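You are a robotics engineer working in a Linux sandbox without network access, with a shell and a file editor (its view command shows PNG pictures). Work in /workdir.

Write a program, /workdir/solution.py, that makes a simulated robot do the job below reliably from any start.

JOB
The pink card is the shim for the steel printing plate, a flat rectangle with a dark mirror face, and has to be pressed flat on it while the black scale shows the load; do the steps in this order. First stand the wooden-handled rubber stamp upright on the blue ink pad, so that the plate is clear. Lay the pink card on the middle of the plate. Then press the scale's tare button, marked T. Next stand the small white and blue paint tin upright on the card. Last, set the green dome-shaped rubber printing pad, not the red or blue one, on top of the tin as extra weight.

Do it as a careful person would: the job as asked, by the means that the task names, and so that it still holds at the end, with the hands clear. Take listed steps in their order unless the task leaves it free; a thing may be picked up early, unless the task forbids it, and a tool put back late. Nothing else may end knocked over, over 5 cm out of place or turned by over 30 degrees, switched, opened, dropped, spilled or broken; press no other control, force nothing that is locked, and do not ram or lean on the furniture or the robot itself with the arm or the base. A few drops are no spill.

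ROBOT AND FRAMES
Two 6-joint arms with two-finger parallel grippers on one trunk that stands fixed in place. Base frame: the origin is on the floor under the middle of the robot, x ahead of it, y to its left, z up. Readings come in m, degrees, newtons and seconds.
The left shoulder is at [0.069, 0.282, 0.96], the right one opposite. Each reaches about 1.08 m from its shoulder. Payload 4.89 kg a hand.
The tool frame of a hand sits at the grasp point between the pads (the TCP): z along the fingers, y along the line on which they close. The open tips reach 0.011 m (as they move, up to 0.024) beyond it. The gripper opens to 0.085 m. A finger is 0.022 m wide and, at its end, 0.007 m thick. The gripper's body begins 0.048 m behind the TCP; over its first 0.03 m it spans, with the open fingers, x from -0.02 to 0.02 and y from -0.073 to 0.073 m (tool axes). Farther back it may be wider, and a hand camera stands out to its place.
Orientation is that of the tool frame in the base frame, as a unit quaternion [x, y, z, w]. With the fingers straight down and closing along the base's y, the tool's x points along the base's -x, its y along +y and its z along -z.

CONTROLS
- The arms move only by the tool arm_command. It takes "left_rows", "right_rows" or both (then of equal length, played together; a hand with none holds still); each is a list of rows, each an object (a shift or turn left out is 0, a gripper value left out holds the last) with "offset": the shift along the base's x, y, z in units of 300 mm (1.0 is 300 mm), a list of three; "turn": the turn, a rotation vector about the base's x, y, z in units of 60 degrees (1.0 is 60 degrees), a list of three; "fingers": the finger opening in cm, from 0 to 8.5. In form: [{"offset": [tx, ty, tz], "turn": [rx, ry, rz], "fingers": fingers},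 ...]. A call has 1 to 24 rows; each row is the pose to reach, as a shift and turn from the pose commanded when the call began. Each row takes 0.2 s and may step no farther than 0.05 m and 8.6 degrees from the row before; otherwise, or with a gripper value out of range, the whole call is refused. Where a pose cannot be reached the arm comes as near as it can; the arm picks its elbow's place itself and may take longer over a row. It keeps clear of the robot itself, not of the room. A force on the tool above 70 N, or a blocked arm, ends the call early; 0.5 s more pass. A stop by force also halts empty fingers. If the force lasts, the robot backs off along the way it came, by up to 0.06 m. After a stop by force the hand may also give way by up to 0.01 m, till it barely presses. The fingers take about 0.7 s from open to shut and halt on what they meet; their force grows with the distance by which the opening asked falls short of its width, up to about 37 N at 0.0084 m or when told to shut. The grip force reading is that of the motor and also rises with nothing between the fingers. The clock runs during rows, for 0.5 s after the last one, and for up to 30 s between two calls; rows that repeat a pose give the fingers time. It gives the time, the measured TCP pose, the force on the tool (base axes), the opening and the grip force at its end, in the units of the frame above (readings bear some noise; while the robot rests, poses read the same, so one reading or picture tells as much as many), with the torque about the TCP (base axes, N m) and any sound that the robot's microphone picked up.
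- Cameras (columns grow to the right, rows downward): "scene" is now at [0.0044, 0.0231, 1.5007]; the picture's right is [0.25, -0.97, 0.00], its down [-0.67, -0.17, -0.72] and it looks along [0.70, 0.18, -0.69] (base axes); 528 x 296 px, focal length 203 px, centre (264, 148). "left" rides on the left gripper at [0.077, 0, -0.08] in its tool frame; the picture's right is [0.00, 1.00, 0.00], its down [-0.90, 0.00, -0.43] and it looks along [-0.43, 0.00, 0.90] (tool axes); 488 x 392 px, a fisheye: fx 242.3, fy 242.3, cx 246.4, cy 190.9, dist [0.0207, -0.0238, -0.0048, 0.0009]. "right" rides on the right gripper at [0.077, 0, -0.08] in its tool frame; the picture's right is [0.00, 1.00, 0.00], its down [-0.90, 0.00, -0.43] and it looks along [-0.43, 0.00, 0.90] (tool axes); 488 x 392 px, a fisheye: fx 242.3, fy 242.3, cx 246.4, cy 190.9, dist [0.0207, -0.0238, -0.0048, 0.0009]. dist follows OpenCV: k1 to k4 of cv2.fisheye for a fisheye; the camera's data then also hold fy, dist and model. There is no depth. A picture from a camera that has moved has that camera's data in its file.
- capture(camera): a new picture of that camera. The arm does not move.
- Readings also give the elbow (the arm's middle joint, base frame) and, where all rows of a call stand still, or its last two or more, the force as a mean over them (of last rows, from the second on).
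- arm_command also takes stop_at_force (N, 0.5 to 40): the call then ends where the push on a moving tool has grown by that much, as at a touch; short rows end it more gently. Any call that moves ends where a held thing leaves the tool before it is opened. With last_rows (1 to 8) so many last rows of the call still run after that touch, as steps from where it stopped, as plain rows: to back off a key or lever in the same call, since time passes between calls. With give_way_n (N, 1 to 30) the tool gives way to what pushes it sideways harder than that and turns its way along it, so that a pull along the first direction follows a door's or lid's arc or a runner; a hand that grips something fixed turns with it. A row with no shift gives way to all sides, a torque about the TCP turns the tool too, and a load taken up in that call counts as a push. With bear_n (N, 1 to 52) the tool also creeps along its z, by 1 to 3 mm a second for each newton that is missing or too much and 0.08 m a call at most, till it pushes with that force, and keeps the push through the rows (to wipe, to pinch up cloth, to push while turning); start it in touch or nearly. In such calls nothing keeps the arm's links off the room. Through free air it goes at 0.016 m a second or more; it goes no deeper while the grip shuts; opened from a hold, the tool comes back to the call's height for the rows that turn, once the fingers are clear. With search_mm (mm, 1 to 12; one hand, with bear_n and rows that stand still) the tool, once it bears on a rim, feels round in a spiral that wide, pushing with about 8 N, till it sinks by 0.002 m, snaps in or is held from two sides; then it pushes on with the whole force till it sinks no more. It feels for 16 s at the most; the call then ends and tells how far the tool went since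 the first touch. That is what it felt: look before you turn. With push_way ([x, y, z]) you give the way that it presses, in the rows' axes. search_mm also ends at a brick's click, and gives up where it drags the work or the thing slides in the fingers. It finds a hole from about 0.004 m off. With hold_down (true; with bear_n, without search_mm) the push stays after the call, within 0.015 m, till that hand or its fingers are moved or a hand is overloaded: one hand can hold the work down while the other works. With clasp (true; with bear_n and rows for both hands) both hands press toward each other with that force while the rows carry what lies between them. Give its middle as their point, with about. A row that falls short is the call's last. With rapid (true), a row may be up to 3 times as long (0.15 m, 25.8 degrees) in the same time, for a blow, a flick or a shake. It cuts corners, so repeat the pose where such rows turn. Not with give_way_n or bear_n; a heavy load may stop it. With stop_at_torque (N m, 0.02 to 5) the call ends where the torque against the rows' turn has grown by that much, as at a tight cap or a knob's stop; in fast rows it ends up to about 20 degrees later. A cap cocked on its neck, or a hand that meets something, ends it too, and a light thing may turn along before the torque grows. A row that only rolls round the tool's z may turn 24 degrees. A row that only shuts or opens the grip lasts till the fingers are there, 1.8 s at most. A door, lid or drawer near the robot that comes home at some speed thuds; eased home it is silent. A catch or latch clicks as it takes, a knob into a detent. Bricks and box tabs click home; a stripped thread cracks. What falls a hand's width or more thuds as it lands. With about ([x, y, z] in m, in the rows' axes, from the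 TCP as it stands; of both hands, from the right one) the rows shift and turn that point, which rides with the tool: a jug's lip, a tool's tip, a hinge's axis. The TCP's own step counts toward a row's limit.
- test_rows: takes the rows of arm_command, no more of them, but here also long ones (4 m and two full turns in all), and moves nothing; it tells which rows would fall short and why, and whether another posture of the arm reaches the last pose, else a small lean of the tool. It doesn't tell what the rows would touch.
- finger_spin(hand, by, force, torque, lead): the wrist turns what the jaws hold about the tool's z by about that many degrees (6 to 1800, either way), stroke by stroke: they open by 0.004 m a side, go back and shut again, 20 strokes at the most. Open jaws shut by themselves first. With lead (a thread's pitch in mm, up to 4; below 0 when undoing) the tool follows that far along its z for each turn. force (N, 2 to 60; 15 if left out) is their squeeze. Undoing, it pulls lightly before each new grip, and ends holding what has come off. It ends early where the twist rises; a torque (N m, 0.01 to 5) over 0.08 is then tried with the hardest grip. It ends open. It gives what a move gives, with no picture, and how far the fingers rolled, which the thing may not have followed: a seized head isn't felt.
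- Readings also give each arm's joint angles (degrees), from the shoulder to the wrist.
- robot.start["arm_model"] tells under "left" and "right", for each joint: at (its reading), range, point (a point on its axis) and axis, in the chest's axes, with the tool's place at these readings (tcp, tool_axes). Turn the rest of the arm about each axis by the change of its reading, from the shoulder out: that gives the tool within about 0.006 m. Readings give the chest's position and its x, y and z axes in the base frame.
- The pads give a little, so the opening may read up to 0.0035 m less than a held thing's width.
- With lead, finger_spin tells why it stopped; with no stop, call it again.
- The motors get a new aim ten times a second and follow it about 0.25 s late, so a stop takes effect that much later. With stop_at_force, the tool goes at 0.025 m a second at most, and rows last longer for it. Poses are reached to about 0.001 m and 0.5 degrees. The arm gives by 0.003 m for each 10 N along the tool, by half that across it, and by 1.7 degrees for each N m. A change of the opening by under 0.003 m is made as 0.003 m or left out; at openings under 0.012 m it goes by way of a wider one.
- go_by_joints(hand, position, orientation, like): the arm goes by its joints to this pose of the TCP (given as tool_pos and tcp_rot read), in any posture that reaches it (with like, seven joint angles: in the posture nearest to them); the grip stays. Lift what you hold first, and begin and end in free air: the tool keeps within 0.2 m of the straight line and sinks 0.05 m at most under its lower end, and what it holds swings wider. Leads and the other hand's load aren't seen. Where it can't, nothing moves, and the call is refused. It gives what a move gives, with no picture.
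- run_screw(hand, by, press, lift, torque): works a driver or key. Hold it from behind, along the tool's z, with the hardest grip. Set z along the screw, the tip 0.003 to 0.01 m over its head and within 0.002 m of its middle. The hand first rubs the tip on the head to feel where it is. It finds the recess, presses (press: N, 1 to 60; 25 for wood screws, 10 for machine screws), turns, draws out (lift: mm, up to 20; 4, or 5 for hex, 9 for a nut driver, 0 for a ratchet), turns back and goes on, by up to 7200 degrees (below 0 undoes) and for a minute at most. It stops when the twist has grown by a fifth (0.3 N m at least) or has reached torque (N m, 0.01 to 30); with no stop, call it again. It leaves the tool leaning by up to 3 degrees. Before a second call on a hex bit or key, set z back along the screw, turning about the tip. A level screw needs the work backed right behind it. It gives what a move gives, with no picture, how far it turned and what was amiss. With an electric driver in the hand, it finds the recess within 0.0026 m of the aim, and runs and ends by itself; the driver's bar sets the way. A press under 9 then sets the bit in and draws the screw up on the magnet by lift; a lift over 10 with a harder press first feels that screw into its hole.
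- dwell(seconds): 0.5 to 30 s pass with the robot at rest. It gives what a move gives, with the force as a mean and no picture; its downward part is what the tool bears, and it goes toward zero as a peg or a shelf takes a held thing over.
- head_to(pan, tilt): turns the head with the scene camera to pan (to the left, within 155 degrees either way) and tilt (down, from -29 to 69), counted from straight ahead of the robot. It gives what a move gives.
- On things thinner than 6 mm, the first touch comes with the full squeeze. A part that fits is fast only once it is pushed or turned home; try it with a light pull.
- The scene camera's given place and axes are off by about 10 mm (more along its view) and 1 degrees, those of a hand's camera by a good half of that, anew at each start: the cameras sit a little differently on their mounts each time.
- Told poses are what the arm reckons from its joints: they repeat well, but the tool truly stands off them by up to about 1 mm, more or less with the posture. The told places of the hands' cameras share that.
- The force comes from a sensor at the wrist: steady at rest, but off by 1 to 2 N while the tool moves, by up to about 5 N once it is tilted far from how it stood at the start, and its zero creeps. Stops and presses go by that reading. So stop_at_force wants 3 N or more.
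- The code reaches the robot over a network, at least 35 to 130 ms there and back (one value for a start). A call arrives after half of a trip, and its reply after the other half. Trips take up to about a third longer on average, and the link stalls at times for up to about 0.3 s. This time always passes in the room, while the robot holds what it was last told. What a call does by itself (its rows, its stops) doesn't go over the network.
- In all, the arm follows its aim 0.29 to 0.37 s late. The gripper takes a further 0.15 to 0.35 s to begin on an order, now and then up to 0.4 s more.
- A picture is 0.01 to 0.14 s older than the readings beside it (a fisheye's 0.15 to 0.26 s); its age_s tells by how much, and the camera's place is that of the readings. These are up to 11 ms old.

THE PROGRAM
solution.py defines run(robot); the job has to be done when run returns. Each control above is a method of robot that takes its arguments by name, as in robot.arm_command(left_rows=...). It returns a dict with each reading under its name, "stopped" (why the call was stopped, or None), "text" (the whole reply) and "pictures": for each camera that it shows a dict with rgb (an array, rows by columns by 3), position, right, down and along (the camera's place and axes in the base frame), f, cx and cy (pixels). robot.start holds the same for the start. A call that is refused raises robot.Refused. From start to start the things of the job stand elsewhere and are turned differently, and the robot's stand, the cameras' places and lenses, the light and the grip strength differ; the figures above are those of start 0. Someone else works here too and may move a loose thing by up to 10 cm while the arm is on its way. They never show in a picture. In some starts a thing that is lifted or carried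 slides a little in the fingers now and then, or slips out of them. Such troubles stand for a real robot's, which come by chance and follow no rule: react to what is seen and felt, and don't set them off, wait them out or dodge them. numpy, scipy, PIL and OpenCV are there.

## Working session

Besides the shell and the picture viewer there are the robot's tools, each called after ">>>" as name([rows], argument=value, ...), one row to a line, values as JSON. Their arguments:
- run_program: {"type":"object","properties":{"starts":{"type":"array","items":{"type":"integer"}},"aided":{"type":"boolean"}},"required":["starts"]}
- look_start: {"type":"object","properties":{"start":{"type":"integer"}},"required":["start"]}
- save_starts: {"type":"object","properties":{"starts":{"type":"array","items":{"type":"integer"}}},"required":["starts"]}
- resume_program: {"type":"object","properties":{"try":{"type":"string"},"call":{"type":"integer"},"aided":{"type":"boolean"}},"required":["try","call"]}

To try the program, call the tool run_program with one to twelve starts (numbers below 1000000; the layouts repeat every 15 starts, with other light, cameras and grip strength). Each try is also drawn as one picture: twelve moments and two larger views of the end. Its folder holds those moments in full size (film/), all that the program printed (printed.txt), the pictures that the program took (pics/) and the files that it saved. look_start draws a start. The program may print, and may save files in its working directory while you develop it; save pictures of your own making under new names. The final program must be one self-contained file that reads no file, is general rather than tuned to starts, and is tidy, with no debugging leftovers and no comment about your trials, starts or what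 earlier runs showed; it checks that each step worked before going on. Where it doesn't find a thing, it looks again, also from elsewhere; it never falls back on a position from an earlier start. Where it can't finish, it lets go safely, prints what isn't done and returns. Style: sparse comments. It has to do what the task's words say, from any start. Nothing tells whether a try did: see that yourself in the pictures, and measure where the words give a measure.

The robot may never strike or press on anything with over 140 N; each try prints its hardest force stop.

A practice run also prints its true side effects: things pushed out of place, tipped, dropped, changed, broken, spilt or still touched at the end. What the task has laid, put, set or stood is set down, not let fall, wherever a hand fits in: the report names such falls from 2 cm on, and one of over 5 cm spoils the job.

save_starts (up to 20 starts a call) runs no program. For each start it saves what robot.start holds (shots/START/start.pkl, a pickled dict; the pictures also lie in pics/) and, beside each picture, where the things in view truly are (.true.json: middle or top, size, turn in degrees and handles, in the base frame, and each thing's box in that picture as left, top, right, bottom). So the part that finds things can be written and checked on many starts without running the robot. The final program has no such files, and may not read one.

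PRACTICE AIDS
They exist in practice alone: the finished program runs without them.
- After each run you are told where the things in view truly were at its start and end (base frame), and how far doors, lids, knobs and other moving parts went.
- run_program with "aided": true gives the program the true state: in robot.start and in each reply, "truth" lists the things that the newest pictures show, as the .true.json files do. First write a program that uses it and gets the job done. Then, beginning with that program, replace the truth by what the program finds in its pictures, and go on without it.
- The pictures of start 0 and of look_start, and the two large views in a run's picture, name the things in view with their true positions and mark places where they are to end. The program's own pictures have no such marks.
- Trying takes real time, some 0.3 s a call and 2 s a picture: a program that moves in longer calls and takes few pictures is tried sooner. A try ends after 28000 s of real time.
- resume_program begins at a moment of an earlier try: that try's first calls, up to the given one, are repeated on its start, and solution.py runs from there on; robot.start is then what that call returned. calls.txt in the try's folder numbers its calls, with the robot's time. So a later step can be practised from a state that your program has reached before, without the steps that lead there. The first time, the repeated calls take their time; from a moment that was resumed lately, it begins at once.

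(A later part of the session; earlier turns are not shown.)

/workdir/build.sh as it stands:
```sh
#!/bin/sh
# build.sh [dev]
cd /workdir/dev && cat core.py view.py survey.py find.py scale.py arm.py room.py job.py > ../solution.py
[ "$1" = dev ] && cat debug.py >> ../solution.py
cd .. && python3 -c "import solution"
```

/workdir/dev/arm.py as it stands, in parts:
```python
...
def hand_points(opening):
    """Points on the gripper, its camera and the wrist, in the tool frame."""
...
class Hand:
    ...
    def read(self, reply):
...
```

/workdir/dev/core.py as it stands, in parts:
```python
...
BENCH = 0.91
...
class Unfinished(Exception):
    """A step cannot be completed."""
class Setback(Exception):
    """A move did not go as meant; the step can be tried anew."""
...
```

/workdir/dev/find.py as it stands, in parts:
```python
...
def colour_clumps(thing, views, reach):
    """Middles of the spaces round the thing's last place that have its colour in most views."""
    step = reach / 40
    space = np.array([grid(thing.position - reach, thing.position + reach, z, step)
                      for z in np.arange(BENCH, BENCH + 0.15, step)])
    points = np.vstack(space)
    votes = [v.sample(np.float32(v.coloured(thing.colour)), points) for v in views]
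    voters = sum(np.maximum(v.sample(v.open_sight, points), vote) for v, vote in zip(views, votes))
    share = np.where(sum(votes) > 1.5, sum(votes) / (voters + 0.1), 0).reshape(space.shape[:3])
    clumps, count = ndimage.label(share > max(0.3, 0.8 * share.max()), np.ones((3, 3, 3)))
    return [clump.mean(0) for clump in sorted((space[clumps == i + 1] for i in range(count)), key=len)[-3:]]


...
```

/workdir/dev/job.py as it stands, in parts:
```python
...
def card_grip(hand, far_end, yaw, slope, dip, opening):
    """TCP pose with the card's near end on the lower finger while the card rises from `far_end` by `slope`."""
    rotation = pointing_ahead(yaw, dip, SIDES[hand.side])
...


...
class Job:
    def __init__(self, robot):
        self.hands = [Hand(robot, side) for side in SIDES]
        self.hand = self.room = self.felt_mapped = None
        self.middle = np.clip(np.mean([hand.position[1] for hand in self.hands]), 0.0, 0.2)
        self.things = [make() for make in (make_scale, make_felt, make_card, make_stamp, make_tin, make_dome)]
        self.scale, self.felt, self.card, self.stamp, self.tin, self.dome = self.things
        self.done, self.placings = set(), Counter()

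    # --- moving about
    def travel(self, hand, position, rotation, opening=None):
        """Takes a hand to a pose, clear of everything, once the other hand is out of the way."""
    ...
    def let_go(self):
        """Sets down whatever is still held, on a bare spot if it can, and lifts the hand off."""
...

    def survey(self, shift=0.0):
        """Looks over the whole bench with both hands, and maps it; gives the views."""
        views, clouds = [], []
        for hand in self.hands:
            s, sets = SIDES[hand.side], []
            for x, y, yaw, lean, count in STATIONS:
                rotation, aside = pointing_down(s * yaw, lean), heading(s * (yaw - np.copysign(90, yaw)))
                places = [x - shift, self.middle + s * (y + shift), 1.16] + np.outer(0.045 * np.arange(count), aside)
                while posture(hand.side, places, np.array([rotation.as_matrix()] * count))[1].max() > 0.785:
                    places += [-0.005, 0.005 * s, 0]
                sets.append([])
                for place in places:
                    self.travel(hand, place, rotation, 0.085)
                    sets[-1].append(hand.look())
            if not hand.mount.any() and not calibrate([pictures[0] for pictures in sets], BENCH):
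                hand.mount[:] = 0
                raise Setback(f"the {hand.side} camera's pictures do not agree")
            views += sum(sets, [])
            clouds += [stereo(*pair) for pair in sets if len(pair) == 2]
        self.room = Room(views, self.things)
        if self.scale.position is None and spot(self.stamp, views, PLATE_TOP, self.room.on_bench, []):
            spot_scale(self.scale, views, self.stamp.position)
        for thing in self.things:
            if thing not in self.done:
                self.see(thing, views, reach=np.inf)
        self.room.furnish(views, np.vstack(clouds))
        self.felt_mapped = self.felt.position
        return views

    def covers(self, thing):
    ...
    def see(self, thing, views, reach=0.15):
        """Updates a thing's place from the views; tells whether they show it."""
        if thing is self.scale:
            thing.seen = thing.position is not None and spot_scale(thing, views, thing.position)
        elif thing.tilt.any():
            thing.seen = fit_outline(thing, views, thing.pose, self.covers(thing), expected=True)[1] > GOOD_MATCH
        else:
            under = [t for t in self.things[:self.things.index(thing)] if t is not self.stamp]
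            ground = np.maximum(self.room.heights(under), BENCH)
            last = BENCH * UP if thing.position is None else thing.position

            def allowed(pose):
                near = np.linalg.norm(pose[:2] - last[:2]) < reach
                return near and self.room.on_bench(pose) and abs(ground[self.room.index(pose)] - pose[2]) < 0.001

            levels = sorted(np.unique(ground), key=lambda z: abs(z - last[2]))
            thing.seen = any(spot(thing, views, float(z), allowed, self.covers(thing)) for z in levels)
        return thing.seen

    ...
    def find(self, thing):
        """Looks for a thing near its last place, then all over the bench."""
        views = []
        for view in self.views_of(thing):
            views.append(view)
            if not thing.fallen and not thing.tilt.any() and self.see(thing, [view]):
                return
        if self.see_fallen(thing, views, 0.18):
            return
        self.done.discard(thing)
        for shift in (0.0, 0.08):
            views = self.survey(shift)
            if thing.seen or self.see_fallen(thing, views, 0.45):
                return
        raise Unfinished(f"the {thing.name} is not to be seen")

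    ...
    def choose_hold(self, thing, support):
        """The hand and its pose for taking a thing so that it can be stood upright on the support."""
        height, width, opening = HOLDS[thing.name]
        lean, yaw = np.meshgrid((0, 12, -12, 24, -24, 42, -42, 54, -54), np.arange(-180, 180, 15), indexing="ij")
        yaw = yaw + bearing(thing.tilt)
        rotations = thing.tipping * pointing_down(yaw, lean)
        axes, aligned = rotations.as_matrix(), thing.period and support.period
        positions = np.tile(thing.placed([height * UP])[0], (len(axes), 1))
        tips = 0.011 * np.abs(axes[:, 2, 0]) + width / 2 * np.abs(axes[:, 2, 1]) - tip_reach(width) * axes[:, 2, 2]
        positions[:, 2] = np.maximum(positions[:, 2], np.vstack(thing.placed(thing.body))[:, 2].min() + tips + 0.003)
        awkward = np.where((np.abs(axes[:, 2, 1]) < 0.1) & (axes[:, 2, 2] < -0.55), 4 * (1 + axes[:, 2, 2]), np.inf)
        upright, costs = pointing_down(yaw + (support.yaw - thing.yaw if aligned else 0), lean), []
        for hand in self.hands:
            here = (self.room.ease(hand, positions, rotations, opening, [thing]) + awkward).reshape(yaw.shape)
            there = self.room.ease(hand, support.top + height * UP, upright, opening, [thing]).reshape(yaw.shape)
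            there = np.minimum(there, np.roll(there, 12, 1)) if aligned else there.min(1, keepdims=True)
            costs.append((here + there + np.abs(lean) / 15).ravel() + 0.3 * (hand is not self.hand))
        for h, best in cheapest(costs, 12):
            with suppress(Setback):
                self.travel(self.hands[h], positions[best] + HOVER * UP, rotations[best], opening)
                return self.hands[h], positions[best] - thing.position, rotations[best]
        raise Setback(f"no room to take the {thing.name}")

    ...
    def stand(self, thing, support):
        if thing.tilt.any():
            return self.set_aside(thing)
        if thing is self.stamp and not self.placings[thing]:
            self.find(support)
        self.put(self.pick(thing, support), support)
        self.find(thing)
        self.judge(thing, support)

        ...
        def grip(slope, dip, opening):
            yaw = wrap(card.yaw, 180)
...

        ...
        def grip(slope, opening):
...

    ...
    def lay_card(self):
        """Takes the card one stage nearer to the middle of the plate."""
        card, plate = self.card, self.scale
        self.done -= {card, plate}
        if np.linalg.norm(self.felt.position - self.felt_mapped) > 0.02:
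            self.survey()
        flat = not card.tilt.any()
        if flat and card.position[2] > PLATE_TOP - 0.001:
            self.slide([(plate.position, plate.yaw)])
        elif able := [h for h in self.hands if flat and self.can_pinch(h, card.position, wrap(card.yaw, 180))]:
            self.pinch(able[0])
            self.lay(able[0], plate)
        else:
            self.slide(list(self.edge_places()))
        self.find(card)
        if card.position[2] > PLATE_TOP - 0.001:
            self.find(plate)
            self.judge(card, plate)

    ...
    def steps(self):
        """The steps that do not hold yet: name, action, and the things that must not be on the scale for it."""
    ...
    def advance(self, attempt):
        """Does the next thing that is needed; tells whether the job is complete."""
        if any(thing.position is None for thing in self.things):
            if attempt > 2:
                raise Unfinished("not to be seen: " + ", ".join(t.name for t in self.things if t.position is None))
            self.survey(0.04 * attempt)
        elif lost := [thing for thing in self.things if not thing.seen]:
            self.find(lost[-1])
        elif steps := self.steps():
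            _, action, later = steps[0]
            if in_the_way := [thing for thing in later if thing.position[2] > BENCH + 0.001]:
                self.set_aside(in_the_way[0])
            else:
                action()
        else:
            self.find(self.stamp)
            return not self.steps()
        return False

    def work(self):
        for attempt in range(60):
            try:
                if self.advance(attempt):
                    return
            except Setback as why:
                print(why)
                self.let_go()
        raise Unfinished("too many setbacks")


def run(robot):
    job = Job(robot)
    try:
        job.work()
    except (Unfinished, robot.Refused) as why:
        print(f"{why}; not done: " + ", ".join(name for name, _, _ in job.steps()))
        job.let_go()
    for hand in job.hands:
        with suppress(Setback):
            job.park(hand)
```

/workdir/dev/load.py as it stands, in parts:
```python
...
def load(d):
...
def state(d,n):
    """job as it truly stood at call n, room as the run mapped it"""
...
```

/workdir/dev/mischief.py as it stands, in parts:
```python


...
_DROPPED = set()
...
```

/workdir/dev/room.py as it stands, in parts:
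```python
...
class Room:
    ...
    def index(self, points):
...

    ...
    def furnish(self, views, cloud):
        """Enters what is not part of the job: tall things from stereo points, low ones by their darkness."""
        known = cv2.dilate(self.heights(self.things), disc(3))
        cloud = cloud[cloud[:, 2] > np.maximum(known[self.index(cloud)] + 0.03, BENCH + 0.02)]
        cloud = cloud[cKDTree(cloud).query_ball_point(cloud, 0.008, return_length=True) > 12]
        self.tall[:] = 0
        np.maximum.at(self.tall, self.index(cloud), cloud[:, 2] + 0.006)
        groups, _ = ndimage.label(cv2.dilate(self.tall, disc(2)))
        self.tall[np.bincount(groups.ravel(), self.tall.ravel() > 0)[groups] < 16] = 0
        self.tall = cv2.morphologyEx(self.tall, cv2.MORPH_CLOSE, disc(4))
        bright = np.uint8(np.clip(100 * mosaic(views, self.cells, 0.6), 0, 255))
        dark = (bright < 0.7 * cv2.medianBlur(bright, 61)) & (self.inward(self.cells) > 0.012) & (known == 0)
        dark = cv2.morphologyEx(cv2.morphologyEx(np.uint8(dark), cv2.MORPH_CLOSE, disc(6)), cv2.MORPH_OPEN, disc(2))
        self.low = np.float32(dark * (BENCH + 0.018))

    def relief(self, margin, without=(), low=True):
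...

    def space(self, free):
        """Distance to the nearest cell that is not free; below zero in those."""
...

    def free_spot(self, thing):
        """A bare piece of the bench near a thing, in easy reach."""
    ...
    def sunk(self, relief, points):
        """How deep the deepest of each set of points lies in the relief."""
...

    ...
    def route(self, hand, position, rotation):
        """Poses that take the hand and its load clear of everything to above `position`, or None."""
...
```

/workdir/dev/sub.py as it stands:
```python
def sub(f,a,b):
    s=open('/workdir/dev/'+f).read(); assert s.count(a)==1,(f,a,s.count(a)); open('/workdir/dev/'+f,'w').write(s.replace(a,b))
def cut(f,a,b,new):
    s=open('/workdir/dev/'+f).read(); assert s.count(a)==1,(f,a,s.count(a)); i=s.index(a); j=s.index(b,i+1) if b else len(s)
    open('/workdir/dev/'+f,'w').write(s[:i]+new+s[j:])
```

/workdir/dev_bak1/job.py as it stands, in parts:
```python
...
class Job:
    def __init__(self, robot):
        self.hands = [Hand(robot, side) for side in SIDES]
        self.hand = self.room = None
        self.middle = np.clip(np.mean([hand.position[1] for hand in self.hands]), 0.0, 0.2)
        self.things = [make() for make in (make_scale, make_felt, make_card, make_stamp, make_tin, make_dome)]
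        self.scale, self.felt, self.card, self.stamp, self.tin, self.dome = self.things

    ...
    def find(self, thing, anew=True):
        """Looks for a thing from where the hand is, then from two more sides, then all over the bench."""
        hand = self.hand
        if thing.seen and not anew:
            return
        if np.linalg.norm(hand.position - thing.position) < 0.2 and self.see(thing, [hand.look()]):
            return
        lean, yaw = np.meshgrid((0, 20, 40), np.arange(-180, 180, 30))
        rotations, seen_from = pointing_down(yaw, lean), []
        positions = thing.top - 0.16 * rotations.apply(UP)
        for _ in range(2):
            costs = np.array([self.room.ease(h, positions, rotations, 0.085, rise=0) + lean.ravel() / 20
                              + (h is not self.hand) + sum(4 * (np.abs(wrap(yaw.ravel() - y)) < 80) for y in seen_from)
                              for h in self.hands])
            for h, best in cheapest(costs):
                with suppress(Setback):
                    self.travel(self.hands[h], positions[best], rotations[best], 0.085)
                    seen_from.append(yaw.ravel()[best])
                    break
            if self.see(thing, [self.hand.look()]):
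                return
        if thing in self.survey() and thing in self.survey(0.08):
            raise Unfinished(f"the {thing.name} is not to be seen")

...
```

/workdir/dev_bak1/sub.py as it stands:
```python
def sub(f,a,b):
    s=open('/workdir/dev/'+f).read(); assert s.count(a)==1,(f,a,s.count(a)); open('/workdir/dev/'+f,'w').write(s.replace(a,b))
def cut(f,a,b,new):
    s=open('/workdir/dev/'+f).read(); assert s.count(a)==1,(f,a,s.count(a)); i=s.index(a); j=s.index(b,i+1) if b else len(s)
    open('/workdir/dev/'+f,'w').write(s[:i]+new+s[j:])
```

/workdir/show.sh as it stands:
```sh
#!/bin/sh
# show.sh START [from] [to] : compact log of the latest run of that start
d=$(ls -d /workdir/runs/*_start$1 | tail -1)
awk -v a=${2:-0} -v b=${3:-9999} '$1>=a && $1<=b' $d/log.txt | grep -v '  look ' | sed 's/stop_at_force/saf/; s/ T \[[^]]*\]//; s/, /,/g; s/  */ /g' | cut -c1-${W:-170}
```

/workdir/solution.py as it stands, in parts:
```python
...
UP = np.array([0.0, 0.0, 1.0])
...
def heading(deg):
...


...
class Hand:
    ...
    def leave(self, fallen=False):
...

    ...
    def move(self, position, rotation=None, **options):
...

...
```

```bash
cd /workdir && python3 - <<'E'
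exec(open('dev/sub.py').read())
sub('job.py','''np.meshgrid((0, 12, -12, 24, -24, 42, -42, 54, -54), np.arange(-180, 180, 15), indexing="ij")''','''np.meshgrid(np.arange(-78, 79, 13), np.arange(-180, 180, 15), indexing="ij")''')
sub('find.py','''    return [clump.mean(0) for clump in sorted((space[clumps == i + 1] for i in range(count)), key=len)[-3:]]
''','''    middles = [space[clumps == i + 1].mean(0) for i in range(count)]
    return sorted(middles, key=lambda middle: np.linalg.norm((middle - thing.position)[:2]))[:3]
''')
sub('room.py','''        cloud = cloud[cloud[:, 2] > np.maximum(known[self.index(cloud)] + 0.03, BENCH + 0.02)]
''','''        floor = np.maximum(known[self.index(cloud)] + 0.03, BENCH + 0.02)
        cloud = cloud[(floor < cloud[:, 2]) & (cloud[:, 2] < BENCH + 0.29)]
''')
cut('job.py','    def work(self):','def run(robot)','''    def work(self):
        setbacks = Counter()
        for attempt in range(60):
            try:
                if self.advance(attempt):
                    return
            except Setback as why:
                print(why)
                setbacks[str(why)] += 1
                if setbacks[str(why)] > 5:
                    break
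                self.let_go()
                self.doubts += setbacks[str(why)] > 1
        raise Unfinished("too many setbacks")


''')
E
grep -n "doubts\|attempt" dev/job.py
```

```text
483:    def advance(self, attempt):
486:            if attempt > 2:
488:            self.survey(0.04 * attempt)
504:        for attempt in range(60):
506:                if self.advance(attempt):
514:                self.doubts += setbacks[str(why)] > 1
```

```bash
cd /workdir && python3 - <<'E'
exec(open('dev/sub.py').read())
sub('job.py','''        self.done, self.placings = set(), Counter()
''','''        self.done, self.placings, self.surveys = set(), Counter(), 0
''')
sub('job.py','''    def survey(self, shift=0.0):
        """Looks over the whole bench with both hands, and maps it; gives the views."""
        views, clouds = [], []
''','''    def survey(self):
        """Looks over the whole bench with both hands, each time from other places, and maps it; gives the views."""
        views, clouds, shift = [], [], 0.04 * (self.surveys % 3)
        self.surveys += 1
''')
sub('job.py','''        self.felt_mapped = self.felt.position
        return views
''','''        if missing := [thing.name for thing in self.things if thing.position is None]:
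            raise Setback("not to be seen: " + ", ".join(missing))
        self.felt_mapped = self.felt.position
        return views
''')
sub('job.py','''        for shift in (0.0, 0.08):
            views = self.survey(shift)
''','''        for _ in range(2):
            views = self.survey()
''')
sub('job.py','''        if np.linalg.norm(self.felt.position - self.felt_mapped) > 0.02:
            self.survey()
        flat''','''        flat''')
cut('job.py','    def advance(self, attempt):','        elif lost :=','''    def advance(self):
        """Does the next thing that is needed; tells whether the job is complete."""
        if self.felt_mapped is None:
            self.survey()
''')
sub('job.py','''            _, action, later = steps[0]
            if in_the_way :=''','''            _, action, later = steps[0]
            if action == self.lay_card and np.linalg.norm(self.felt.position - self.felt_mapped) > 0.02:
                self.survey()
            elif in_the_way :=''')
cut('job.py','    def work(self):','def run(robot)','''    def work(self):
        setbacks = Counter()
        for _ in range(60):
            try:
                if self.advance():
                    return
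            except Setback as why:
                print(why)
                setbacks[str(why)] += 1
                if setbacks[str(why)] > 4:
                    break
                if setbacks[str(why)] > 1:
                    self.felt_mapped = None
                self.let_go()
        raise Unfinished("too many setbacks")


''')
E
sed -n '/--- the whole job/,$p' dev/job.py
```

```text
    # --- the whole job

    def steps(self):
        """The steps that do not hold yet: name, action, and the things that must not be on the scale for it."""
        stamp, card, tin, dome = self.stamp, self.card, self.tin, self.dome
        steps = [(self.holds(stamp, self.felt), "standing the stamp on the ink pad",
                  lambda: self.stand(stamp, self.felt), []),
                 (self.holds(card, self.scale), "laying the card on the plate", self.lay_card, [dome, tin]),
                 (self.scale in self.done, "taring the scale", self.tare, [dome, tin]),
                 (self.holds(tin, card), "standing the tin on the card", lambda: self.stand(tin, card), [dome]),
                 (self.holds(dome, tin), "setting the green pad on the tin", lambda: self.stand(dome, tin), [])]
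        return [step[1:] for step in steps if not step[0]]

    def advance(self):
        """Does the next thing that is needed; tells whether the job is complete."""
        if self.felt_mapped is None:
            self.survey()
        elif lost := [thing for thing in self.things if not thing.seen]:
            self.find(lost[-1])
        elif steps := self.steps():
            _, action, later = steps[0]
            if action == self.lay_card and np.linalg.norm(self.felt.position - self.felt_mapped) > 0.02:
                self.survey()
            elif in_the_way := [thing for thing in later if thing.position[2] > BENCH + 0.001]:
                self.set_aside(in_the_way[0])
            else:
                action()
        else:
            self.find(self.stamp)
            return not self.steps()
        return False

    def work(self):
        setbacks = Counter()
        for _ in range(60):
            try:
                if self.advance():
                    return
            except Setback as why:
                print(why)
                setbacks[str(why)] += 1
                if setbacks[str(why)] > 4:
                    break
                if setbacks[str(why)] > 1:
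                    self.felt_mapped = None
                self.let_go()
        raise Unfinished("too many setbacks")


def run(robot):
    job = Job(robot)
    try:
        job.work()
    except (Unfinished, robot.Refused) as why:
        print(f"{why}; not done: " + ", ".join(name for name, _, _ in job.steps()))
        job.let_go()
    for hand in job.hands:
        with suppress(Setback):
            job.park(hand)
```

```bash
cd /workdir && python3 - <<'E'
exec(open('dev/sub.py').read())
sub('job.py','if thing is self.stamp and not self.placings[thing]:','if thing is self.stamp:')
s=open('dev/job.py').read().replace('self.felt_mapped','self.mapped'); open('dev/job.py','w').write(s)
sub('job.py','''        self.hand = self.room = self.mapped = None
''','''        self.hand = self.room = None
        self.mapped = None  # where the ink pad was when the bench was mapped; None while the map is in doubt
''')
E
cat >> dev/mischief.py <<'E'
_lay = Job.lay
def _lay2(self, hand, support):
    if "card" not in _DROPPED:
        _DROPPED.add("card")
        d = {7: [0, -0.085, 0], 13: [-0.02, -0.04, 0], 14: [-0.12, 0.0, 0], 9: [-0.07, -0.06, 0]}.get(int(round(100 * self.scale.position[1])), [0, -0.06, 0])
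        position, rotation = card_grip(hand, support.top + d + 0.055 * heading(0), -10, 35, 35, 0.0015)
        self.travel(hand, position + 0.025 * UP, rotation)
        hand.move(position + 0.004 * UP); hand.leave(fallen=True); hand.grip(0.03)
        hand.move(hand.position - [0.04, 0, -0.01]); hand.move(hand.position + 0.05 * UP)
        raise Setback("MISCHIEF card")
    return _lay(self, hand, support)
Job.lay = _lay2
E
./build.sh dev && cat dev/mischief.py >> solution.py && python3 -c "import solution"
```

```text
(no output)
```

>>> run_program(starts=[9,11,13,14], aided=true)

```text
start 9: the program ran to its end; ended at 462 s after 264 calls; force stops 0; side effects: stamp tipped; stamp was dropped, not set down; rubber stamp was let fall 6 cm into its place; picture: runs/016_start9/film.png
truly, at the start (base frame, m): rubber stamp middle [0.55, 0.073, 0.977], turned 90.0 degrees; stamp pad top [0.67, -0.208, 0.924], turned -94.0 degrees; delivery card middle [0.366, -0.124, 0.911], turned -49.0 degrees; steel printing plate middle [0.55, 0.073, 0.933], turned 90.0 degrees; ink scale tare button middle [0.442, 0.018, 0.929], slid to -0.0 (shut 0.0, open 0.002); small enamel tin middle [0.604, 0.369, 0.946], turned 147.0 degrees; spare printing pad middle [0.361, 0.237, 0.938], turned -163.0 degrees; thinner cap middle [0.738, 0.25, 1.033], turned -96.0 degrees; red ink cap middle [0.728, 0.36, 1.033], turned -82.0 degrees; printed green-grip toothbrush middle [0.478, -0.427, 0.923], turned 178.0 degrees; solvent spray trigger middle [0.758, -0.493, 1.135], turned to -0.0 degrees (shut 0.0, open 20.0); printed pink-grip toothbrush middle [0.478, -0.467, 0.923], turned 180.0 degrees; ink pad middle [0.706, -0.211, 0.918], turned -94.0 degrees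; blue ink cap middle [0.728, 0.47, 1.033], turned -90.0 degrees; steel curing tray middle [0.478, -0.467, 0.918], turned 90.0 degrees; thinner bottle middle [0.738, 0.25, 0.974], turned -96.0 degrees
truly, at the end (base frame, m): rubber stamp middle [0.602, 0.075, 0.954], turned 66.0 degrees; stamp pad top [0.67, -0.208, 0.924], turned -94.0 degrees; delivery card middle [0.366, -0.124, 0.911], turned -49.0 degrees; steel printing plate middle [0.55, 0.073, 0.933], turned 90.0 degrees; ink scale tare button middle [0.442, 0.018, 0.929], slid to -0.0 (shut 0.0, open 0.002); small enamel tin middle [0.604, 0.369, 0.946], turned 147.0 degrees; spare printing pad middle [0.361, 0.237, 0.938], turned -163.0 degrees; printed orange-grip toothbrush middle [0.478, -0.507, 0.923], turned -178.0 degrees; printed pink-grip toothbrush middle [0.478, -0.467, 0.923], turned 180.0 degrees; steel curing tray middle [0.478, -0.467, 0.918], turned 90.0 degrees; printed green-grip toothbrush middle [0.478, -0.427, 0.923], turned 178.0 degrees; microfibre cloth middle [0.529, -0.811, 0.913], its own corners [[0.394, -0.673, 0.913], [0.39, -0.937, 0.913], [0.657, -0.944, 0.913], [0.66, -0.681, 0.914]], 100% lying open; glass cleaner trigger middle [0.778, -0.643, 1.135], turned to -0.0 degrees (shut 0.0, open 20.0); solvent spray trigger middle [0.758, -0.493, 1.135], turned to -0.0 degrees (shut 0.0, open 20.0); blue ink cap middle [0.728, 0.47, 1.033], turned -90.0 degrees; white mixing cup middle [0.67, 0.78, 0.95], turned 90.0 degrees
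truly, parts that move: ink scale tare button slides from 0 (shut) to 2 (open) mm: -0 at the start, -0 to -0 on the way, -0 at the end; solvent spray trigger turns from 0 (shut) to 20 (open) degrees: -0 at the start, -0 to -0 on the way, -0 at the end; glass cleaner trigger turns from 0 (shut) to 20 (open) degrees: -0 at the start, -0 to -0 on the way, -0 at the end; top ink bench drawer slides from 0 (shut) to 475 (open) mm: 0 at the start, 0 to 0 on the way, 0 at the end
MISCHIEF stamp
no room to take the stamp
no room to take the stamp
no room to take the stamp
no room to take the stamp
no room to take the stamp
too many setbacks; not done: standing the stamp on the ink pad, laying the card on the plate, taring the scale, standing the tin on the card, setting the green pad on the tin
calls 264, looks 77, clock 462, real 670

start 11: the program ran to its end; ended at 376 s after 212 calls; force stops 0; side effects: stamp tipped; stamp was dropped, not set down; rubber stamp was let fall 6 cm into its place; picture: runs/016_start11/film.png
truly, at the start (base frame, m): rubber stamp middle [0.6, 0.129, 0.977], turned 90.0 degrees; stamp pad top [0.759, -0.126, 0.924], turned 66.0 degrees; delivery card middle [0.451, -0.237, 0.911], turned 147.0 degrees; steel printing plate middle [0.6, 0.129, 0.933], turned 90.0 degrees; ink scale tare button middle [0.492, 0.074, 0.929], slid to -0.0 (shut 0.0, open 0.002); small enamel tin middle [0.444, 0.468, 0.946], turned -23.0 degrees; spare printing pad middle [0.538, 0.515, 0.938], turned -172.0 degrees; blue ink cap middle [0.778, 0.47, 1.033], turned -90.0 degrees; red ink cap middle [0.778, 0.36, 1.033], turned -82.0 degrees; blue ink bottle middle [0.778, 0.47, 0.974], turned -90.0 degrees; red ink bottle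 middle [0.778, 0.36, 0.974], turned -82.0 degrees; thinner cap middle [0.788, 0.25, 1.033], turned -96.0 degrees; thinner bottle middle [0.788, 0.25, 0.974], turned -96.0 degrees; spent sponge middle [0.828, 0.63, 0.926]; ink scale middle [0.578, 0.129, 0.919], turned -90.0 degrees; stirring stick middle [0.818, 0.13, 0.988], turned 90.0 degrees
truly, at the end (base frame, m): rubber stamp middle [0.658, 0.161, 0.953], turned 92.0 degrees; stamp pad top [0.759, -0.126, 0.924], turned 66.0 degrees; delivery card middle [0.451, -0.237, 0.911], turned 147.0 degrees; steel printing plate middle [0.6, 0.129, 0.933], turned 90.0 degrees; small enamel tin middle [0.444, 0.468, 0.946], turned -23.0 degrees; spare printing pad middle [0.538, 0.515, 0.938], turned -172.0 degrees; printed orange-grip toothbrush middle [0.528, -0.451, 0.923], turned -178.0 degrees; printed pink-grip toothbrush middle [0.528, -0.411, 0.923], turned 180.0 degrees; steel curing tray middle [0.528, -0.411, 0.918], turned 90.0 degrees; microfibre cloth middle [0.579, -0.811, 0.913], its own corners [[0.444, -0.673, 0.913], [0.44, -0.937, 0.913], [0.707, -0.944, 0.913], [0.71, -0.681, 0.914]], 100% lying open; printed green-grip toothbrush middle [0.528, -0.371, 0.923], turned 178.0 degrees; white mixing cup middle [0.72, 0.78, 0.95], turned 90.0 degrees; solvent spray trigger middle [0.808, -0.493, 1.135], turned to -0.0 degrees (shut 0.0, open 20.0); glass cleaner trigger middle [0.828, -0.643, 1.135], turned to -0.0 degrees (shut 0.0, open 20.0); blue ink cap middle [0.778, 0.47, 1.033], turned -90.0 degrees; solvent spray middle [0.808, -0.53, 1.045], turned -90.0 degrees
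truly, parts that move: ink scale tare button slides from 0 (shut) to 2 (open) mm: -0 at the start, -0 to -0 on the way, -0 at the end; solvent spray trigger turns from 0 (shut) to 20 (open) degrees: -0 at the start, -0 to -0 on the way, -0 at the end; glass cleaner trigger turns from 0 (shut) to 20 (open) degrees: -0 at the start, -0 to -0 on the way, -0 at the end; top ink bench drawer slides from 0 (shut) to 475 (open) mm: 0 at the start, 0 to 0 on the way, 0 at the end
MISCHIEF stamp
no room to take the stamp
no room to take the stamp
no room to take the stamp
no room to take the stamp
no room to take the stamp
too many setbacks; not done: standing the stamp on the ink pad, laying the card on the plate, taring the scale, standing the tin on the card, setting the green pad on the tin
calls 212, looks 63, clock 376, real 591

start 13: the program ran to its end; ended at 377 s after 213 calls; force stops 0; side effects: stamp tipped; stamp was dropped, not set down; rubber stamp was let fall 5 cm into its place; picture: runs/016_start13/film.png
truly, at the start (base frame, m): rubber stamp middle [0.65, 0.138, 0.977], turned 90.0 degrees; stamp pad top [0.636, -0.104, 0.924], turned -137.0 degrees; delivery card middle [0.482, -0.059, 0.911], turned -19.0 degrees; steel printing plate middle [0.65, 0.138, 0.933], turned 90.0 degrees; ink scale tare button middle [0.542, 0.083, 0.929], slid to -0.0 (shut 0.0, open 0.002); small enamel tin middle [0.543, 0.523, 0.946], turned 114.0 degrees; spare printing pad middle [0.585, 0.343, 0.938], turned -86.0 degrees; blue ink cap middle [0.828, 0.47, 1.033], turned -90.0 degrees; red ink cap middle [0.828, 0.36, 1.033], turned -82.0 degrees; blue ink bottle middle [0.828, 0.47, 0.974], turned -90.0 degrees; red ink bottle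 middle [0.828, 0.36, 0.974], turned -82.0 degrees; thinner cap middle [0.838, 0.25, 1.033], turned -96.0 degrees; white mixing cup middle [0.77, 0.78, 0.95], turned 90.0 degrees; spent sponge middle [0.878, 0.63, 0.926]; top ink bench drawer middle [0.654, 0.622, 0.778], slid to 0.0 (shut 0.0, open 0.475); thinner bottle middle [0.838, 0.25, 0.974], turned -96.0 degrees
truly, at the end (base frame, m): rubber stamp middle [0.614, 0.154, 0.954], turned 91.0 degrees; stamp pad top [0.636, -0.104, 0.924], turned -137.0 degrees; delivery card middle [0.482, -0.059, 0.911], turned -19.0 degrees; steel printing plate middle [0.65, 0.138, 0.933], turned 90.0 degrees; ink scale tare button middle [0.542, 0.083, 0.929], slid to -0.0 (shut 0.0, open 0.002); small enamel tin middle [0.543, 0.523, 0.946], turned 114.0 degrees; spare printing pad middle [0.585, 0.343, 0.938], turned -86.0 degrees; printed orange-grip toothbrush middle [0.578, -0.442, 0.923], turned -178.0 degrees; printed pink-grip toothbrush middle [0.578, -0.402, 0.923], turned -180.0 degrees; steel curing tray middle [0.578, -0.402, 0.918], turned 90.0 degrees; microfibre cloth middle [0.63, -0.811, 0.913], its own corners [[0.494, -0.673, 0.913], [0.49, -0.937, 0.913], [0.757, -0.944, 0.913], [0.761, -0.68, 0.914]], 100% lying open; printed green-grip toothbrush middle [0.578, -0.362, 0.923], turned 178.0 degrees; white mixing cup middle [0.77, 0.78, 0.95], turned 90.0 degrees
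truly, parts that move: ink scale tare button slides from 0 (shut) to 2 (open) mm: -0 at the start, -0 to -0 on the way, -0 at the end; top ink bench drawer slides from 0 (shut) to 475 (open) mm: 0 at the start, 0 to 0 on the way, 0 at the end; solvent spray trigger turns from 0 (shut) to 20 (open) degrees: -0 at the start, -0 to -0 on the way, -0 at the end
MISCHIEF stamp
no room to take the stamp
no room to take the stamp
no room to take the stamp
no room to take the stamp
no room to take the stamp
too many setbacks; not done: standing the stamp on the ink pad, laying the card on the plate, taring the scale, standing the tin on the card, setting the green pad on the tin
calls 213, looks 63, clock 377, real 554

start 14: the program ran to its end; ended at 997 s after 511 calls; force stops 0; side effects: none; picture: runs/016_start14/film.png
truly, at the start (base frame, m): rubber stamp middle [0.6, 0.09, 0.977], turned 90.0 degrees; stamp pad top [0.714, -0.278, 0.924], turned -100.0 degrees; delivery card middle [0.549, -0.265, 0.911], turned 179.0 degrees; steel printing plate middle [0.6, 0.09, 0.933], turned 90.0 degrees; ink scale tare button middle [0.492, 0.035, 0.929], slid to -0.0 (shut 0.0, open 0.002); small enamel tin middle [0.672, 0.413, 0.946], turned 99.0 degrees; spare printing pad middle [0.405, 0.088, 0.938], turned 119.0 degrees; thinner cap middle [0.788, 0.25, 1.033], turned -96.0 degrees; red ink cap middle [0.778, 0.36, 1.033], turned -82.0 degrees; ink scale middle [0.578, 0.09, 0.919], turned -90.0 degrees; thinner bottle middle [0.788, 0.25, 0.974], turned -96.0 degrees; blue ink cap middle [0.778, 0.47, 1.033], turned -90.0 degrees; red ink bottle middle [0.778, 0.36, 0.974], turned -82.0 degrees; printed green-grip toothbrush middle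 [0.528, -0.41, 0.923], turned 178.0 degrees; stirring stick middle [0.818, 0.13, 0.988], turned 90.0 degrees; ink pad middle [0.75, -0.284, 0.918], turned -100.0 degrees
truly, at the end (base frame, m): rubber stamp middle [0.713, -0.279, 0.963], turned 81.0 degrees; stamp pad top [0.714, -0.278, 0.924], turned -100.0 degrees; delivery card middle [0.6, 0.087, 0.939], turned 179.0 degrees; steel printing plate middle [0.6, 0.09, 0.933], turned 90.0 degrees; ink scale tare button middle [0.492, 0.035, 0.929], slid to -0.0 (shut 0.0, open 0.002); small enamel tin middle [0.602, 0.086, 0.976], turned 101.0 degrees; spare printing pad middle [0.603, 0.086, 1.04], turned 119.0 degrees; printed orange-grip toothbrush middle [0.528, -0.49, 0.923], turned -178.0 degrees; printed pink-grip toothbrush middle [0.528, -0.45, 0.923], turned 180.0 degrees; steel curing tray middle [0.528, -0.45, 0.918], turned 90.0 degrees; printed green-grip toothbrush middle [0.528, -0.41, 0.923], turned 178.0 degrees; microfibre cloth middle [0.579, -0.811, 0.913], its own corners [[0.444, -0.673, 0.913], [0.44, -0.937, 0.913], [0.707, -0.944, 0.913], [0.71, -0.681, 0.914]], 100% lying open; white mixing cup middle [0.72, 0.78, 0.95], turned 90.0 degrees; blue ink cap middle [0.778, 0.47, 1.033], turned -90.0 degrees; solvent spray trigger middle [0.808, -0.493, 1.135], turned to -0.0 degrees (shut 0.0, open 20.0); glass cleaner trigger middle [0.828, -0.643, 1.135], turned to -0.0 degrees (shut 0.0, open 20.0)
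truly, parts that move: ink scale tare button slides from 0 (shut) to 2 (open) mm: -0 at the start, -0 to 1.5 on the way, -0 at the end; solvent spray trigger turns from 0 (shut) to 20 (open) degrees: -0 at the start, -0 to -0 on the way, -0 at the end; glass cleaner trigger turns from 0 (shut) to 20 (open) degrees: -0 at the start, -0 to -0 on the way, -0 at the end; top ink bench drawer slides from 0 (shut) to 475 (open) mm: 0 at the start, 0 to 0 on the way, 0 at the end; left ink bench cupboard door turns from 0 (shut) to 94 (open) degrees: 0 at the start, 0 to 0 on the way, 0 at the end
MISCHIEF stamp
MISCHIEF card
MISCHIEF tin
MISCHIEF green pad
calls 511, looks 116, clock 997, real 1357
```

```bash
cd /workdir && for s in 9 11 13; do W=150 ./show.sh $s | grep -E "SEE_FALLEN" | head -1; done; W=150 ./show.sh 14 | grep -v " cmd " | grep -E "SEE_FALLEN|False|SLIDE|PINCH|RAISED in (slide|pinch|over)|SURVEY|SET_AS|SEE card" | cut -c1-140 | awk 'NR>1' | head -50
cat > /tmp/t.py <<'E'
exec(open('/workdir/dev/load.py').read())
import re
for s in ('9','11','13'):
  job,L=state(s,76); room=job.room; th=job.stamp
  line=[l for l in open(glob.glob('runs/016_start'+s+'/log.txt')[0]) if 'SEE_FALLEN' in l][0]
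  th.pose=np.array([float(x) for x in re.findall(r'-?\d+\.?\d*',line.split('True')[1].split('err')[0])]); sp=room.free_spot(th)
  e=room.ease; n=[0]
  def ease(hand,p,r,opening,without):
    A=r.as_matrix(); c=e(hand,p,r,opening,without)
    if n[0]%2==0: ease.ok=(np.abs(A[:,2,1])<0.1)&(A[:,2,2]<-0.55)
    print(s,hand.side,'there' if n[0]%2 else 'here', (c.reshape(13,-1).min(1) if n[0]%2 else np.where(ease.ok,c,np.inf).reshape(13,-1).min(1)).round(1)); n[0]+=1
    return c
  room.ease=ease
  def tr(hand,p,r,o=None):
      print('travel',hand.side,p,r.apply(UP),room.route(hand,p,r) is not None); raise Setback('x')
  job.travel=tr
  with suppress(Setback): job.choose_hold(th,sp)
E
python3 /tmp/t.py
```

```text
 75 119.7 SEE_FALLEN stamp False [0.5819 0.0914 0.9863] 86.2 err [-20.1 16.4] 20.2 true [0.602 0.075 0.954] tilt 89 12.8s
 76 129.4 SEE_FALLEN stamp True [0.6187 0.1641 0.9582] 59.4 [ 3. 94.] err [-0.7 1.6] -32.6 true [0.658 0.161 0.953] tilt 90 9.7s
 76 126.5 SEE_FALLEN stamp True [0.6503 0.154 0.9366] 95.7 [ 0. -72.] err [-0.5 -0.1] 4.7 true [0.614 0.154 0.954] tilt 89 17.4s
 44 56.2 SEE card True [ 0.5489 -0.2663 0.91 ] -0.6 err [-0.1 -1.3] 0.4 true [ 0.549 -0.265 0.911] tilt 0 0.4s
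 74 122.8 SEE_FALLEN stamp True [0.6152 0.0969 0.938 ] 84.7 err [-1.8 -0.1] 1.7 true [0.617 0.097 0.977] tilt 0 14.9s
 96 177.6 SLIDE 
100 185.4 SEE card True [ 0.5485 -0.2652 0.91 ] -0.8 err [-0.5 -0.2] 0.2 true [ 0.549 -0.265 0.911] tilt 0 0.1s
103 190.7 SEE card True [ 0.5476 -0.265 0.91 ] -0.8 err [-1.4 0. ] 0.2 true [ 0.549 -0.265 0.911] tilt 0 0.1s
110 203.9 SEE card True [ 0.4027 -0.2007 0.91 ] -16.4 err [-0.3 -0.7] -0.4 true [ 0.403 -0.2 0.911] tilt 0 0.2s
110 203.9 SLIDE 
113 207.9 SEE card True [ 0.4024 -0.2008 0.91 ] -16.2 err [-0.6 -0.8] -0.2 true [ 0.403 -0.2 0.911] tilt 0 0.1s
116 213.2 SEE card True [ 0.4019 -0.1997 0.91 ] -16.3 err [-1.1 0.3] -0.3 true [ 0.403 -0.2 0.911] tilt 0 0.1s
122 221.8 SEE card True [ 0.3833 -0.1904 0.91 ] -19.8 err [-0.7 -0.4] 0.2 true [ 0.384 -0.19 0.911] tilt 0 0.1s
122 221.8 PINCH left
129 241.4 SEE card True [ 0.3844 -0.1907 0.91 ] -19.8 err [ 0.4 -0.7] 0.2 true [ 0.384 -0.19 0.911] tilt 0 0.0s
155 291.3 SEE_FALLEN card True [0.5176 0.0322 0.9374] -9.5 [14. -3.] err [-0.4 -1. ] -0.5 true [0.518 0.033 0.937] tilt 15 2.5s
155 291.3 SLIDE 
159 299.5 SEE card True [0.5176 0.0322 0.9374] -9.5 [14. -3.] err [-0.4 -1. ] -0.5 true [0.518 0.033 0.937] tilt 15 0.0s
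162 304.5 SEE card True [0.5176 0.0322 0.9374] -9.5 [14. -3.] err [-0.4 -1. ] -0.5 true [0.518 0.033 0.937] tilt 15 0.1s
183 351.0 SEE_FALLEN card True [ 0.5072 -0.0064 0.925 ] 170.9 [20. -1.] err [ 1.2 -0.6] -0.1 true [ 0.506 -0.006 0.925] tilt 19 2.2s
183 351.0 SLIDE 
186 358.8 SEE card True [ 0.5072 -0.0064 0.925 ] 170.9 [20. -1.] err [ 1.2 -0.6] -0.1 true [ 0.506 -0.006 0.925] tilt 19 0.1s
189 364.1 SEE card True [ 0.5072 -0.0064 0.925 ] 170.9 [20. -1.] err [ 1.2 -0.6] -0.1 true [ 0.506 -0.006 0.925] tilt 19 0.1s
207 404.3 SEE_FALLEN card True [ 0.5004 -0.0149 0.9228] 169.9 [21. -4.] err [ 0.3 -0.1] -0.1 true [ 0.5 -0.015 0.923] tilt 20 1.9s
207 404.3 SLIDE 
210 411.7 SEE card True [ 0.5004 -0.0149 0.9228] 169.9 [21. -4.] err [ 0.3 -0.1] -0.1 true [ 0.5 -0.015 0.923] tilt 20 0.1s
213 416.9 SEE card True [ 0.5004 -0.0149 0.9228] 169.9 [21. -4.] err [ 0.3 -0.1] -0.1 true [ 0.5 -0.015 0.923] tilt 20 0.1s
231 457.0 SEE_FALLEN card True [ 0.499 -0.0185 0.9218] 169.7 [20. -4.] err [0.9 0.3] 0.7 true [ 0.498 -0.019 0.922] tilt 19 2.6s
231 457.0 SLIDE 
234 465.6 SEE card True [ 0.499 -0.0185 0.9218] 169.7 [20. -4.] err [0.9 0.3] 0.7 true [ 0.498 -0.019 0.922] tilt 19 0.1s
237 470.8 SEE card True [ 0.499 -0.0185 0.9218] 169.7 [20. -4.] err [0.9 0.3] 0.7 true [ 0.498 -0.019 0.922] tilt 19 0.1s
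255 510.8 SEE_FALLEN card True [ 0.4975 -0.022 0.9212] 169.3 [18. -4.] err [0.5 0.8] 0.3 true [ 0.497 -0.023 0.921] tilt 18 2.6s
255 510.8 SLIDE 
258 519.1 SEE card True [ 0.4975 -0.022 0.9212] 169.3 [18. -4.] err [0.5 0.8] 0.3 true [ 0.497 -0.023 0.921] tilt 18 0.1s
261 524.3 SEE card True [ 0.4975 -0.022 0.9212] 169.3 [18. -4.] err [0.5 0.8] 0.3 true [ 0.497 -0.023 0.921] tilt 18 0.1s
279 564.1 SEE_FALLEN card True [ 0.4951 -0.0278 0.9202] 168.8 [17. -4.] err [ 1. -0.] 0.8 true [ 0.494 -0.028 0.92 ] tilt 16 3.3s
279 564.1 SLIDE 
282 573.5 SEE card True [ 0.4951 -0.0278 0.9202] 168.8 [17. -4.] err [ 1. -0.] 0.8 true [ 0.494 -0.028 0.92 ] tilt 16 0.1s
285 578.9 SEE card True [ 0.4951 -0.0278 0.9202] 168.8 [17. -4.] err [ 1. -0.] 0.8 true [ 0.494 -0.028 0.92 ] tilt 16 0.1s
302 614.3 SEE card True [ 0.3975 -0.1452 0.91 ] 163.3 err [-0.5 -1.2] 0.3 true [ 0.398 -0.144 0.911] tilt 0 0.2s
302 614.3 SEE_FALLEN card True [ 0.3975 -0.1452 0.91 ] 163.3 err [-0.5 -1.2] 0.3 true [ 0.398 -0.144 0.911] tilt 0 3.2s
302 614.3 SLIDE 
306 624.0 SEE card True [ 0.3973 -0.1455 0.91 ] 163.4 err [-0.7 -1.5] 0.4 true [ 0.398 -0.144 0.911] tilt 0 0.1s
309 629.2 SEE card True [ 0.3975 -0.1457 0.91 ] 163.3 err [-0.5 -1.7] 0.3 true [ 0.398 -0.144 0.911] tilt 0 0.1s
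315 637.8 SEE card True [ 0.3809 -0.1565 0.91 ] 160.7 err [-0.1 -1.5] -0.3 true [ 0.381 -0.155 0.911] tilt 0 0.1s
315 637.8 PINCH left
320 650.7 SEE card True [ 0.3819 -0.1559 0.91 ] 160.9 err [ 0.9 -0.9] -0.1 true [ 0.381 -0.155 0.911] tilt 0 0.1s
338 686.4 SEE card True [0.6001 0.0863 0.938 ] -0.6 err [ 0.1 -0.7] 0.4 true [0.6 0.087 0.939] tilt 0 0.1s
379 755.4 SEE_FALLEN tin True [0.621 0.2053 0.9178] 0.0 [-13. -6.] err [3.3 0.1] 0.0 true [0.614 0.213 0.955] tilt 16 2.9s
379 755.4 SET_ASIDE tin
407 806.2 SEE_FALLEN tin True [0.6201 0.2724 0.91 ] 0.0 err [-0.9 -0.6] 0.0 true [0.621 0.273 0.946] tilt 0 3.3s
420 829.7 SEE card True [0.5993 0.0867 0.938 ] -0.6 err [-0.7 -0.3] 0.4 true [0.6 0.087 0.939] tilt 0 0.1s
452 879.7 SEE_FALLEN green pad True [0.3994 0.0881 0.9495] 0.0 [ -32. -114.] err [-1.3 -0.3] 0.0 true [0.377 0.095 0.935] tilt 122 1.8sTraceback (most recent call last):
  File "/tmp/t.py", line 6, in <module>
    th.pose=np.array([float(x) for x in re.findall(r'-?\d+\.?\d*',line.split('True')[1].split('err')[0])]); sp=room.free_spot(th)
                                                                  ~~~~~~~~~~~~~~~~~~^^^
IndexError: list index out of range
```

```bash
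cd /workdir && sed -i "s/if 'SEE_FALLEN' in l\]\[0\]/if 'SEE_FALLEN stamp True' in l][0]; print(line)/" /tmp/t.py && python3 /tmp/t.py
```

```text
122 204.1 SEE_FALLEN stamp True [0.5647 0.0887 0.9425] 249.0 [30. 73.] err [-2.1 -0.9] 3.0 true [0.602 0.075 0.954] tilt 89 9.2s

9 left here [inf inf inf inf inf inf inf inf inf inf inf inf inf]
9 left there [2.  0.  0.1 0.  0.  0.  0.  0.  0.  0.1 0.2 inf inf]
9 right here [inf inf inf inf inf inf inf inf inf inf inf inf inf]
9 right there [inf 0.6 0.5 0.4 0.3 0.3 0.  0.  0.  0.  0.  inf inf]
 76 129.4 SEE_FALLEN stamp True [0.6187 0.1641 0.9582] 59.4 [ 3. 94.] err [-0.7  1.6] -32.6 true [0.658 0.161 0.953] tilt 90 9.7s

11 left here [inf inf inf inf inf inf inf inf inf inf inf inf inf]
11 left there [0.  0.  0.  0.1 0.  0.  0.  0.  0.  0.  0.  inf inf]
11 right here [inf inf inf inf inf inf inf inf inf inf inf inf inf]
11 right there [inf 0.7 0.5 0.5 0.8 inf inf inf 0.  0.  0.  inf inf]
 76 126.5 SEE_FALLEN stamp True [0.6503 0.154  0.9366] 95.7 [  0. -72.] err [-0.5 -0.1] 4.7 true [0.614 0.154 0.954] tilt 89 17.4s

13 left here [inf inf inf inf inf inf inf inf inf inf inf inf inf]
13 left there [0.5 0.5 0.1 0.2 0.2 0.  0.  0.  0.  0.4 0.5 inf inf]
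13 right here [inf inf inf inf inf inf inf inf inf inf inf inf inf]
13 right there [inf inf inf inf inf inf inf inf inf inf inf inf inf]
```

```bash
cd /workdir && python3 - <<'E'
exec(open('dev/sub.py').read())
cut('job.py','        tips = 0.011 * np.abs(axes','        awkward = np.where','''        if thing.tilt.any():
            shut = positions[:, None] + hand_points(width) @ axes.swapaxes(1, 2)
            positions[:, 2] += np.clip(self.room.sunk(self.room.relief(0.004, [thing]), shut) + 0.004, 0, 0.02)
''')
E
python3 /tmp/t.py | grep -v there | head -30
```

```text
122 204.1 SEE_FALLEN stamp True [0.5647 0.0887 0.9425] 249.0 [30. 73.] err [-2.1 -0.9] 3.0 true [0.602 0.075 0.954] tilt 89 9.2s

9 left here [inf inf inf inf inf inf inf inf inf 1.2 0.  0.  0. ]
9 right here [0.6 0.6 0.6 1.7 inf inf inf inf inf 1.1 0.1 0.1 0.1]
travel right [0.621  0.0656 1.0377] [-0.4188  0.1721 -0.8916] True
travel left [0.621  0.0656 1.0377] [-0.4188  0.1721 -0.8916] True
travel right [0.621  0.0656 1.0368] [-0.5936  0.2439 -0.7669] True
travel right [0.621  0.0656 1.0377] [-0.4188  0.1721 -0.8916] True
travel left [0.621  0.0656 1.0368] [-0.5936  0.2439 -0.7669] True
travel right [0.621  0.0656 1.0368] [-0.5936  0.2439 -0.7669] True
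travel right [0.621  0.0656 1.0372] [-0.2226  0.0915 -0.9706] True
 76 129.4 SEE_FALLEN stamp True [0.6187 0.1641 0.9582] 59.4 [ 3. 94.] err [-0.7  1.6] -32.6 true [0.658 0.161 0.953] tilt 90 9.7s

11 left here [inf inf inf inf inf inf inf inf inf inf inf  5.  0.]
11 right here [inf inf inf inf inf inf inf inf inf inf inf inf inf]
 76 126.5 SEE_FALLEN stamp True [0.6503 0.154  0.9366] 95.7 [  0. -72.] err [-0.5 -0.1] 4.7 true [0.614 0.154 0.954] tilt 89 17.4s

13 left here [0.  0.  0.  0.  0.  inf inf inf 1.  0.9 0.9 1.  1. ]
13 right here [0.  0.1 0.1 0.1 0.  inf inf inf 0.7 0.7 0.7 0.7 0.7]
travel left [0.5913 0.154  1.036 ] [ 0.7193  0.     -0.6947] True
travel left [0.5913 0.154  1.0374] [ 0.5446  0.     -0.8387] True
travel left [0.5913 0.154  1.0376] [ 0.342   0.     -0.9397] True
travel left [0.5913 0.154  1.036 ] [ 0.7193 -0.     -0.6947] True
travel left [0.5913 0.154  1.0374] [ 0.5446 -0.     -0.8387] True
travel left [0.5913 0.154  1.0364] [ 0.1219  0.     -0.9925] True
travel left [0.5913 0.154  1.0376] [ 0.342  -0.     -0.9397] True
travel left [0.5913 0.154  1.0362] [-0.1045  0.     -0.9945] True
```

```bash
cd /workdir && ./build.sh dev && cat dev/mischief.py >> solution.py && python3 -c "import solution"
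```

```text
(no output)
```

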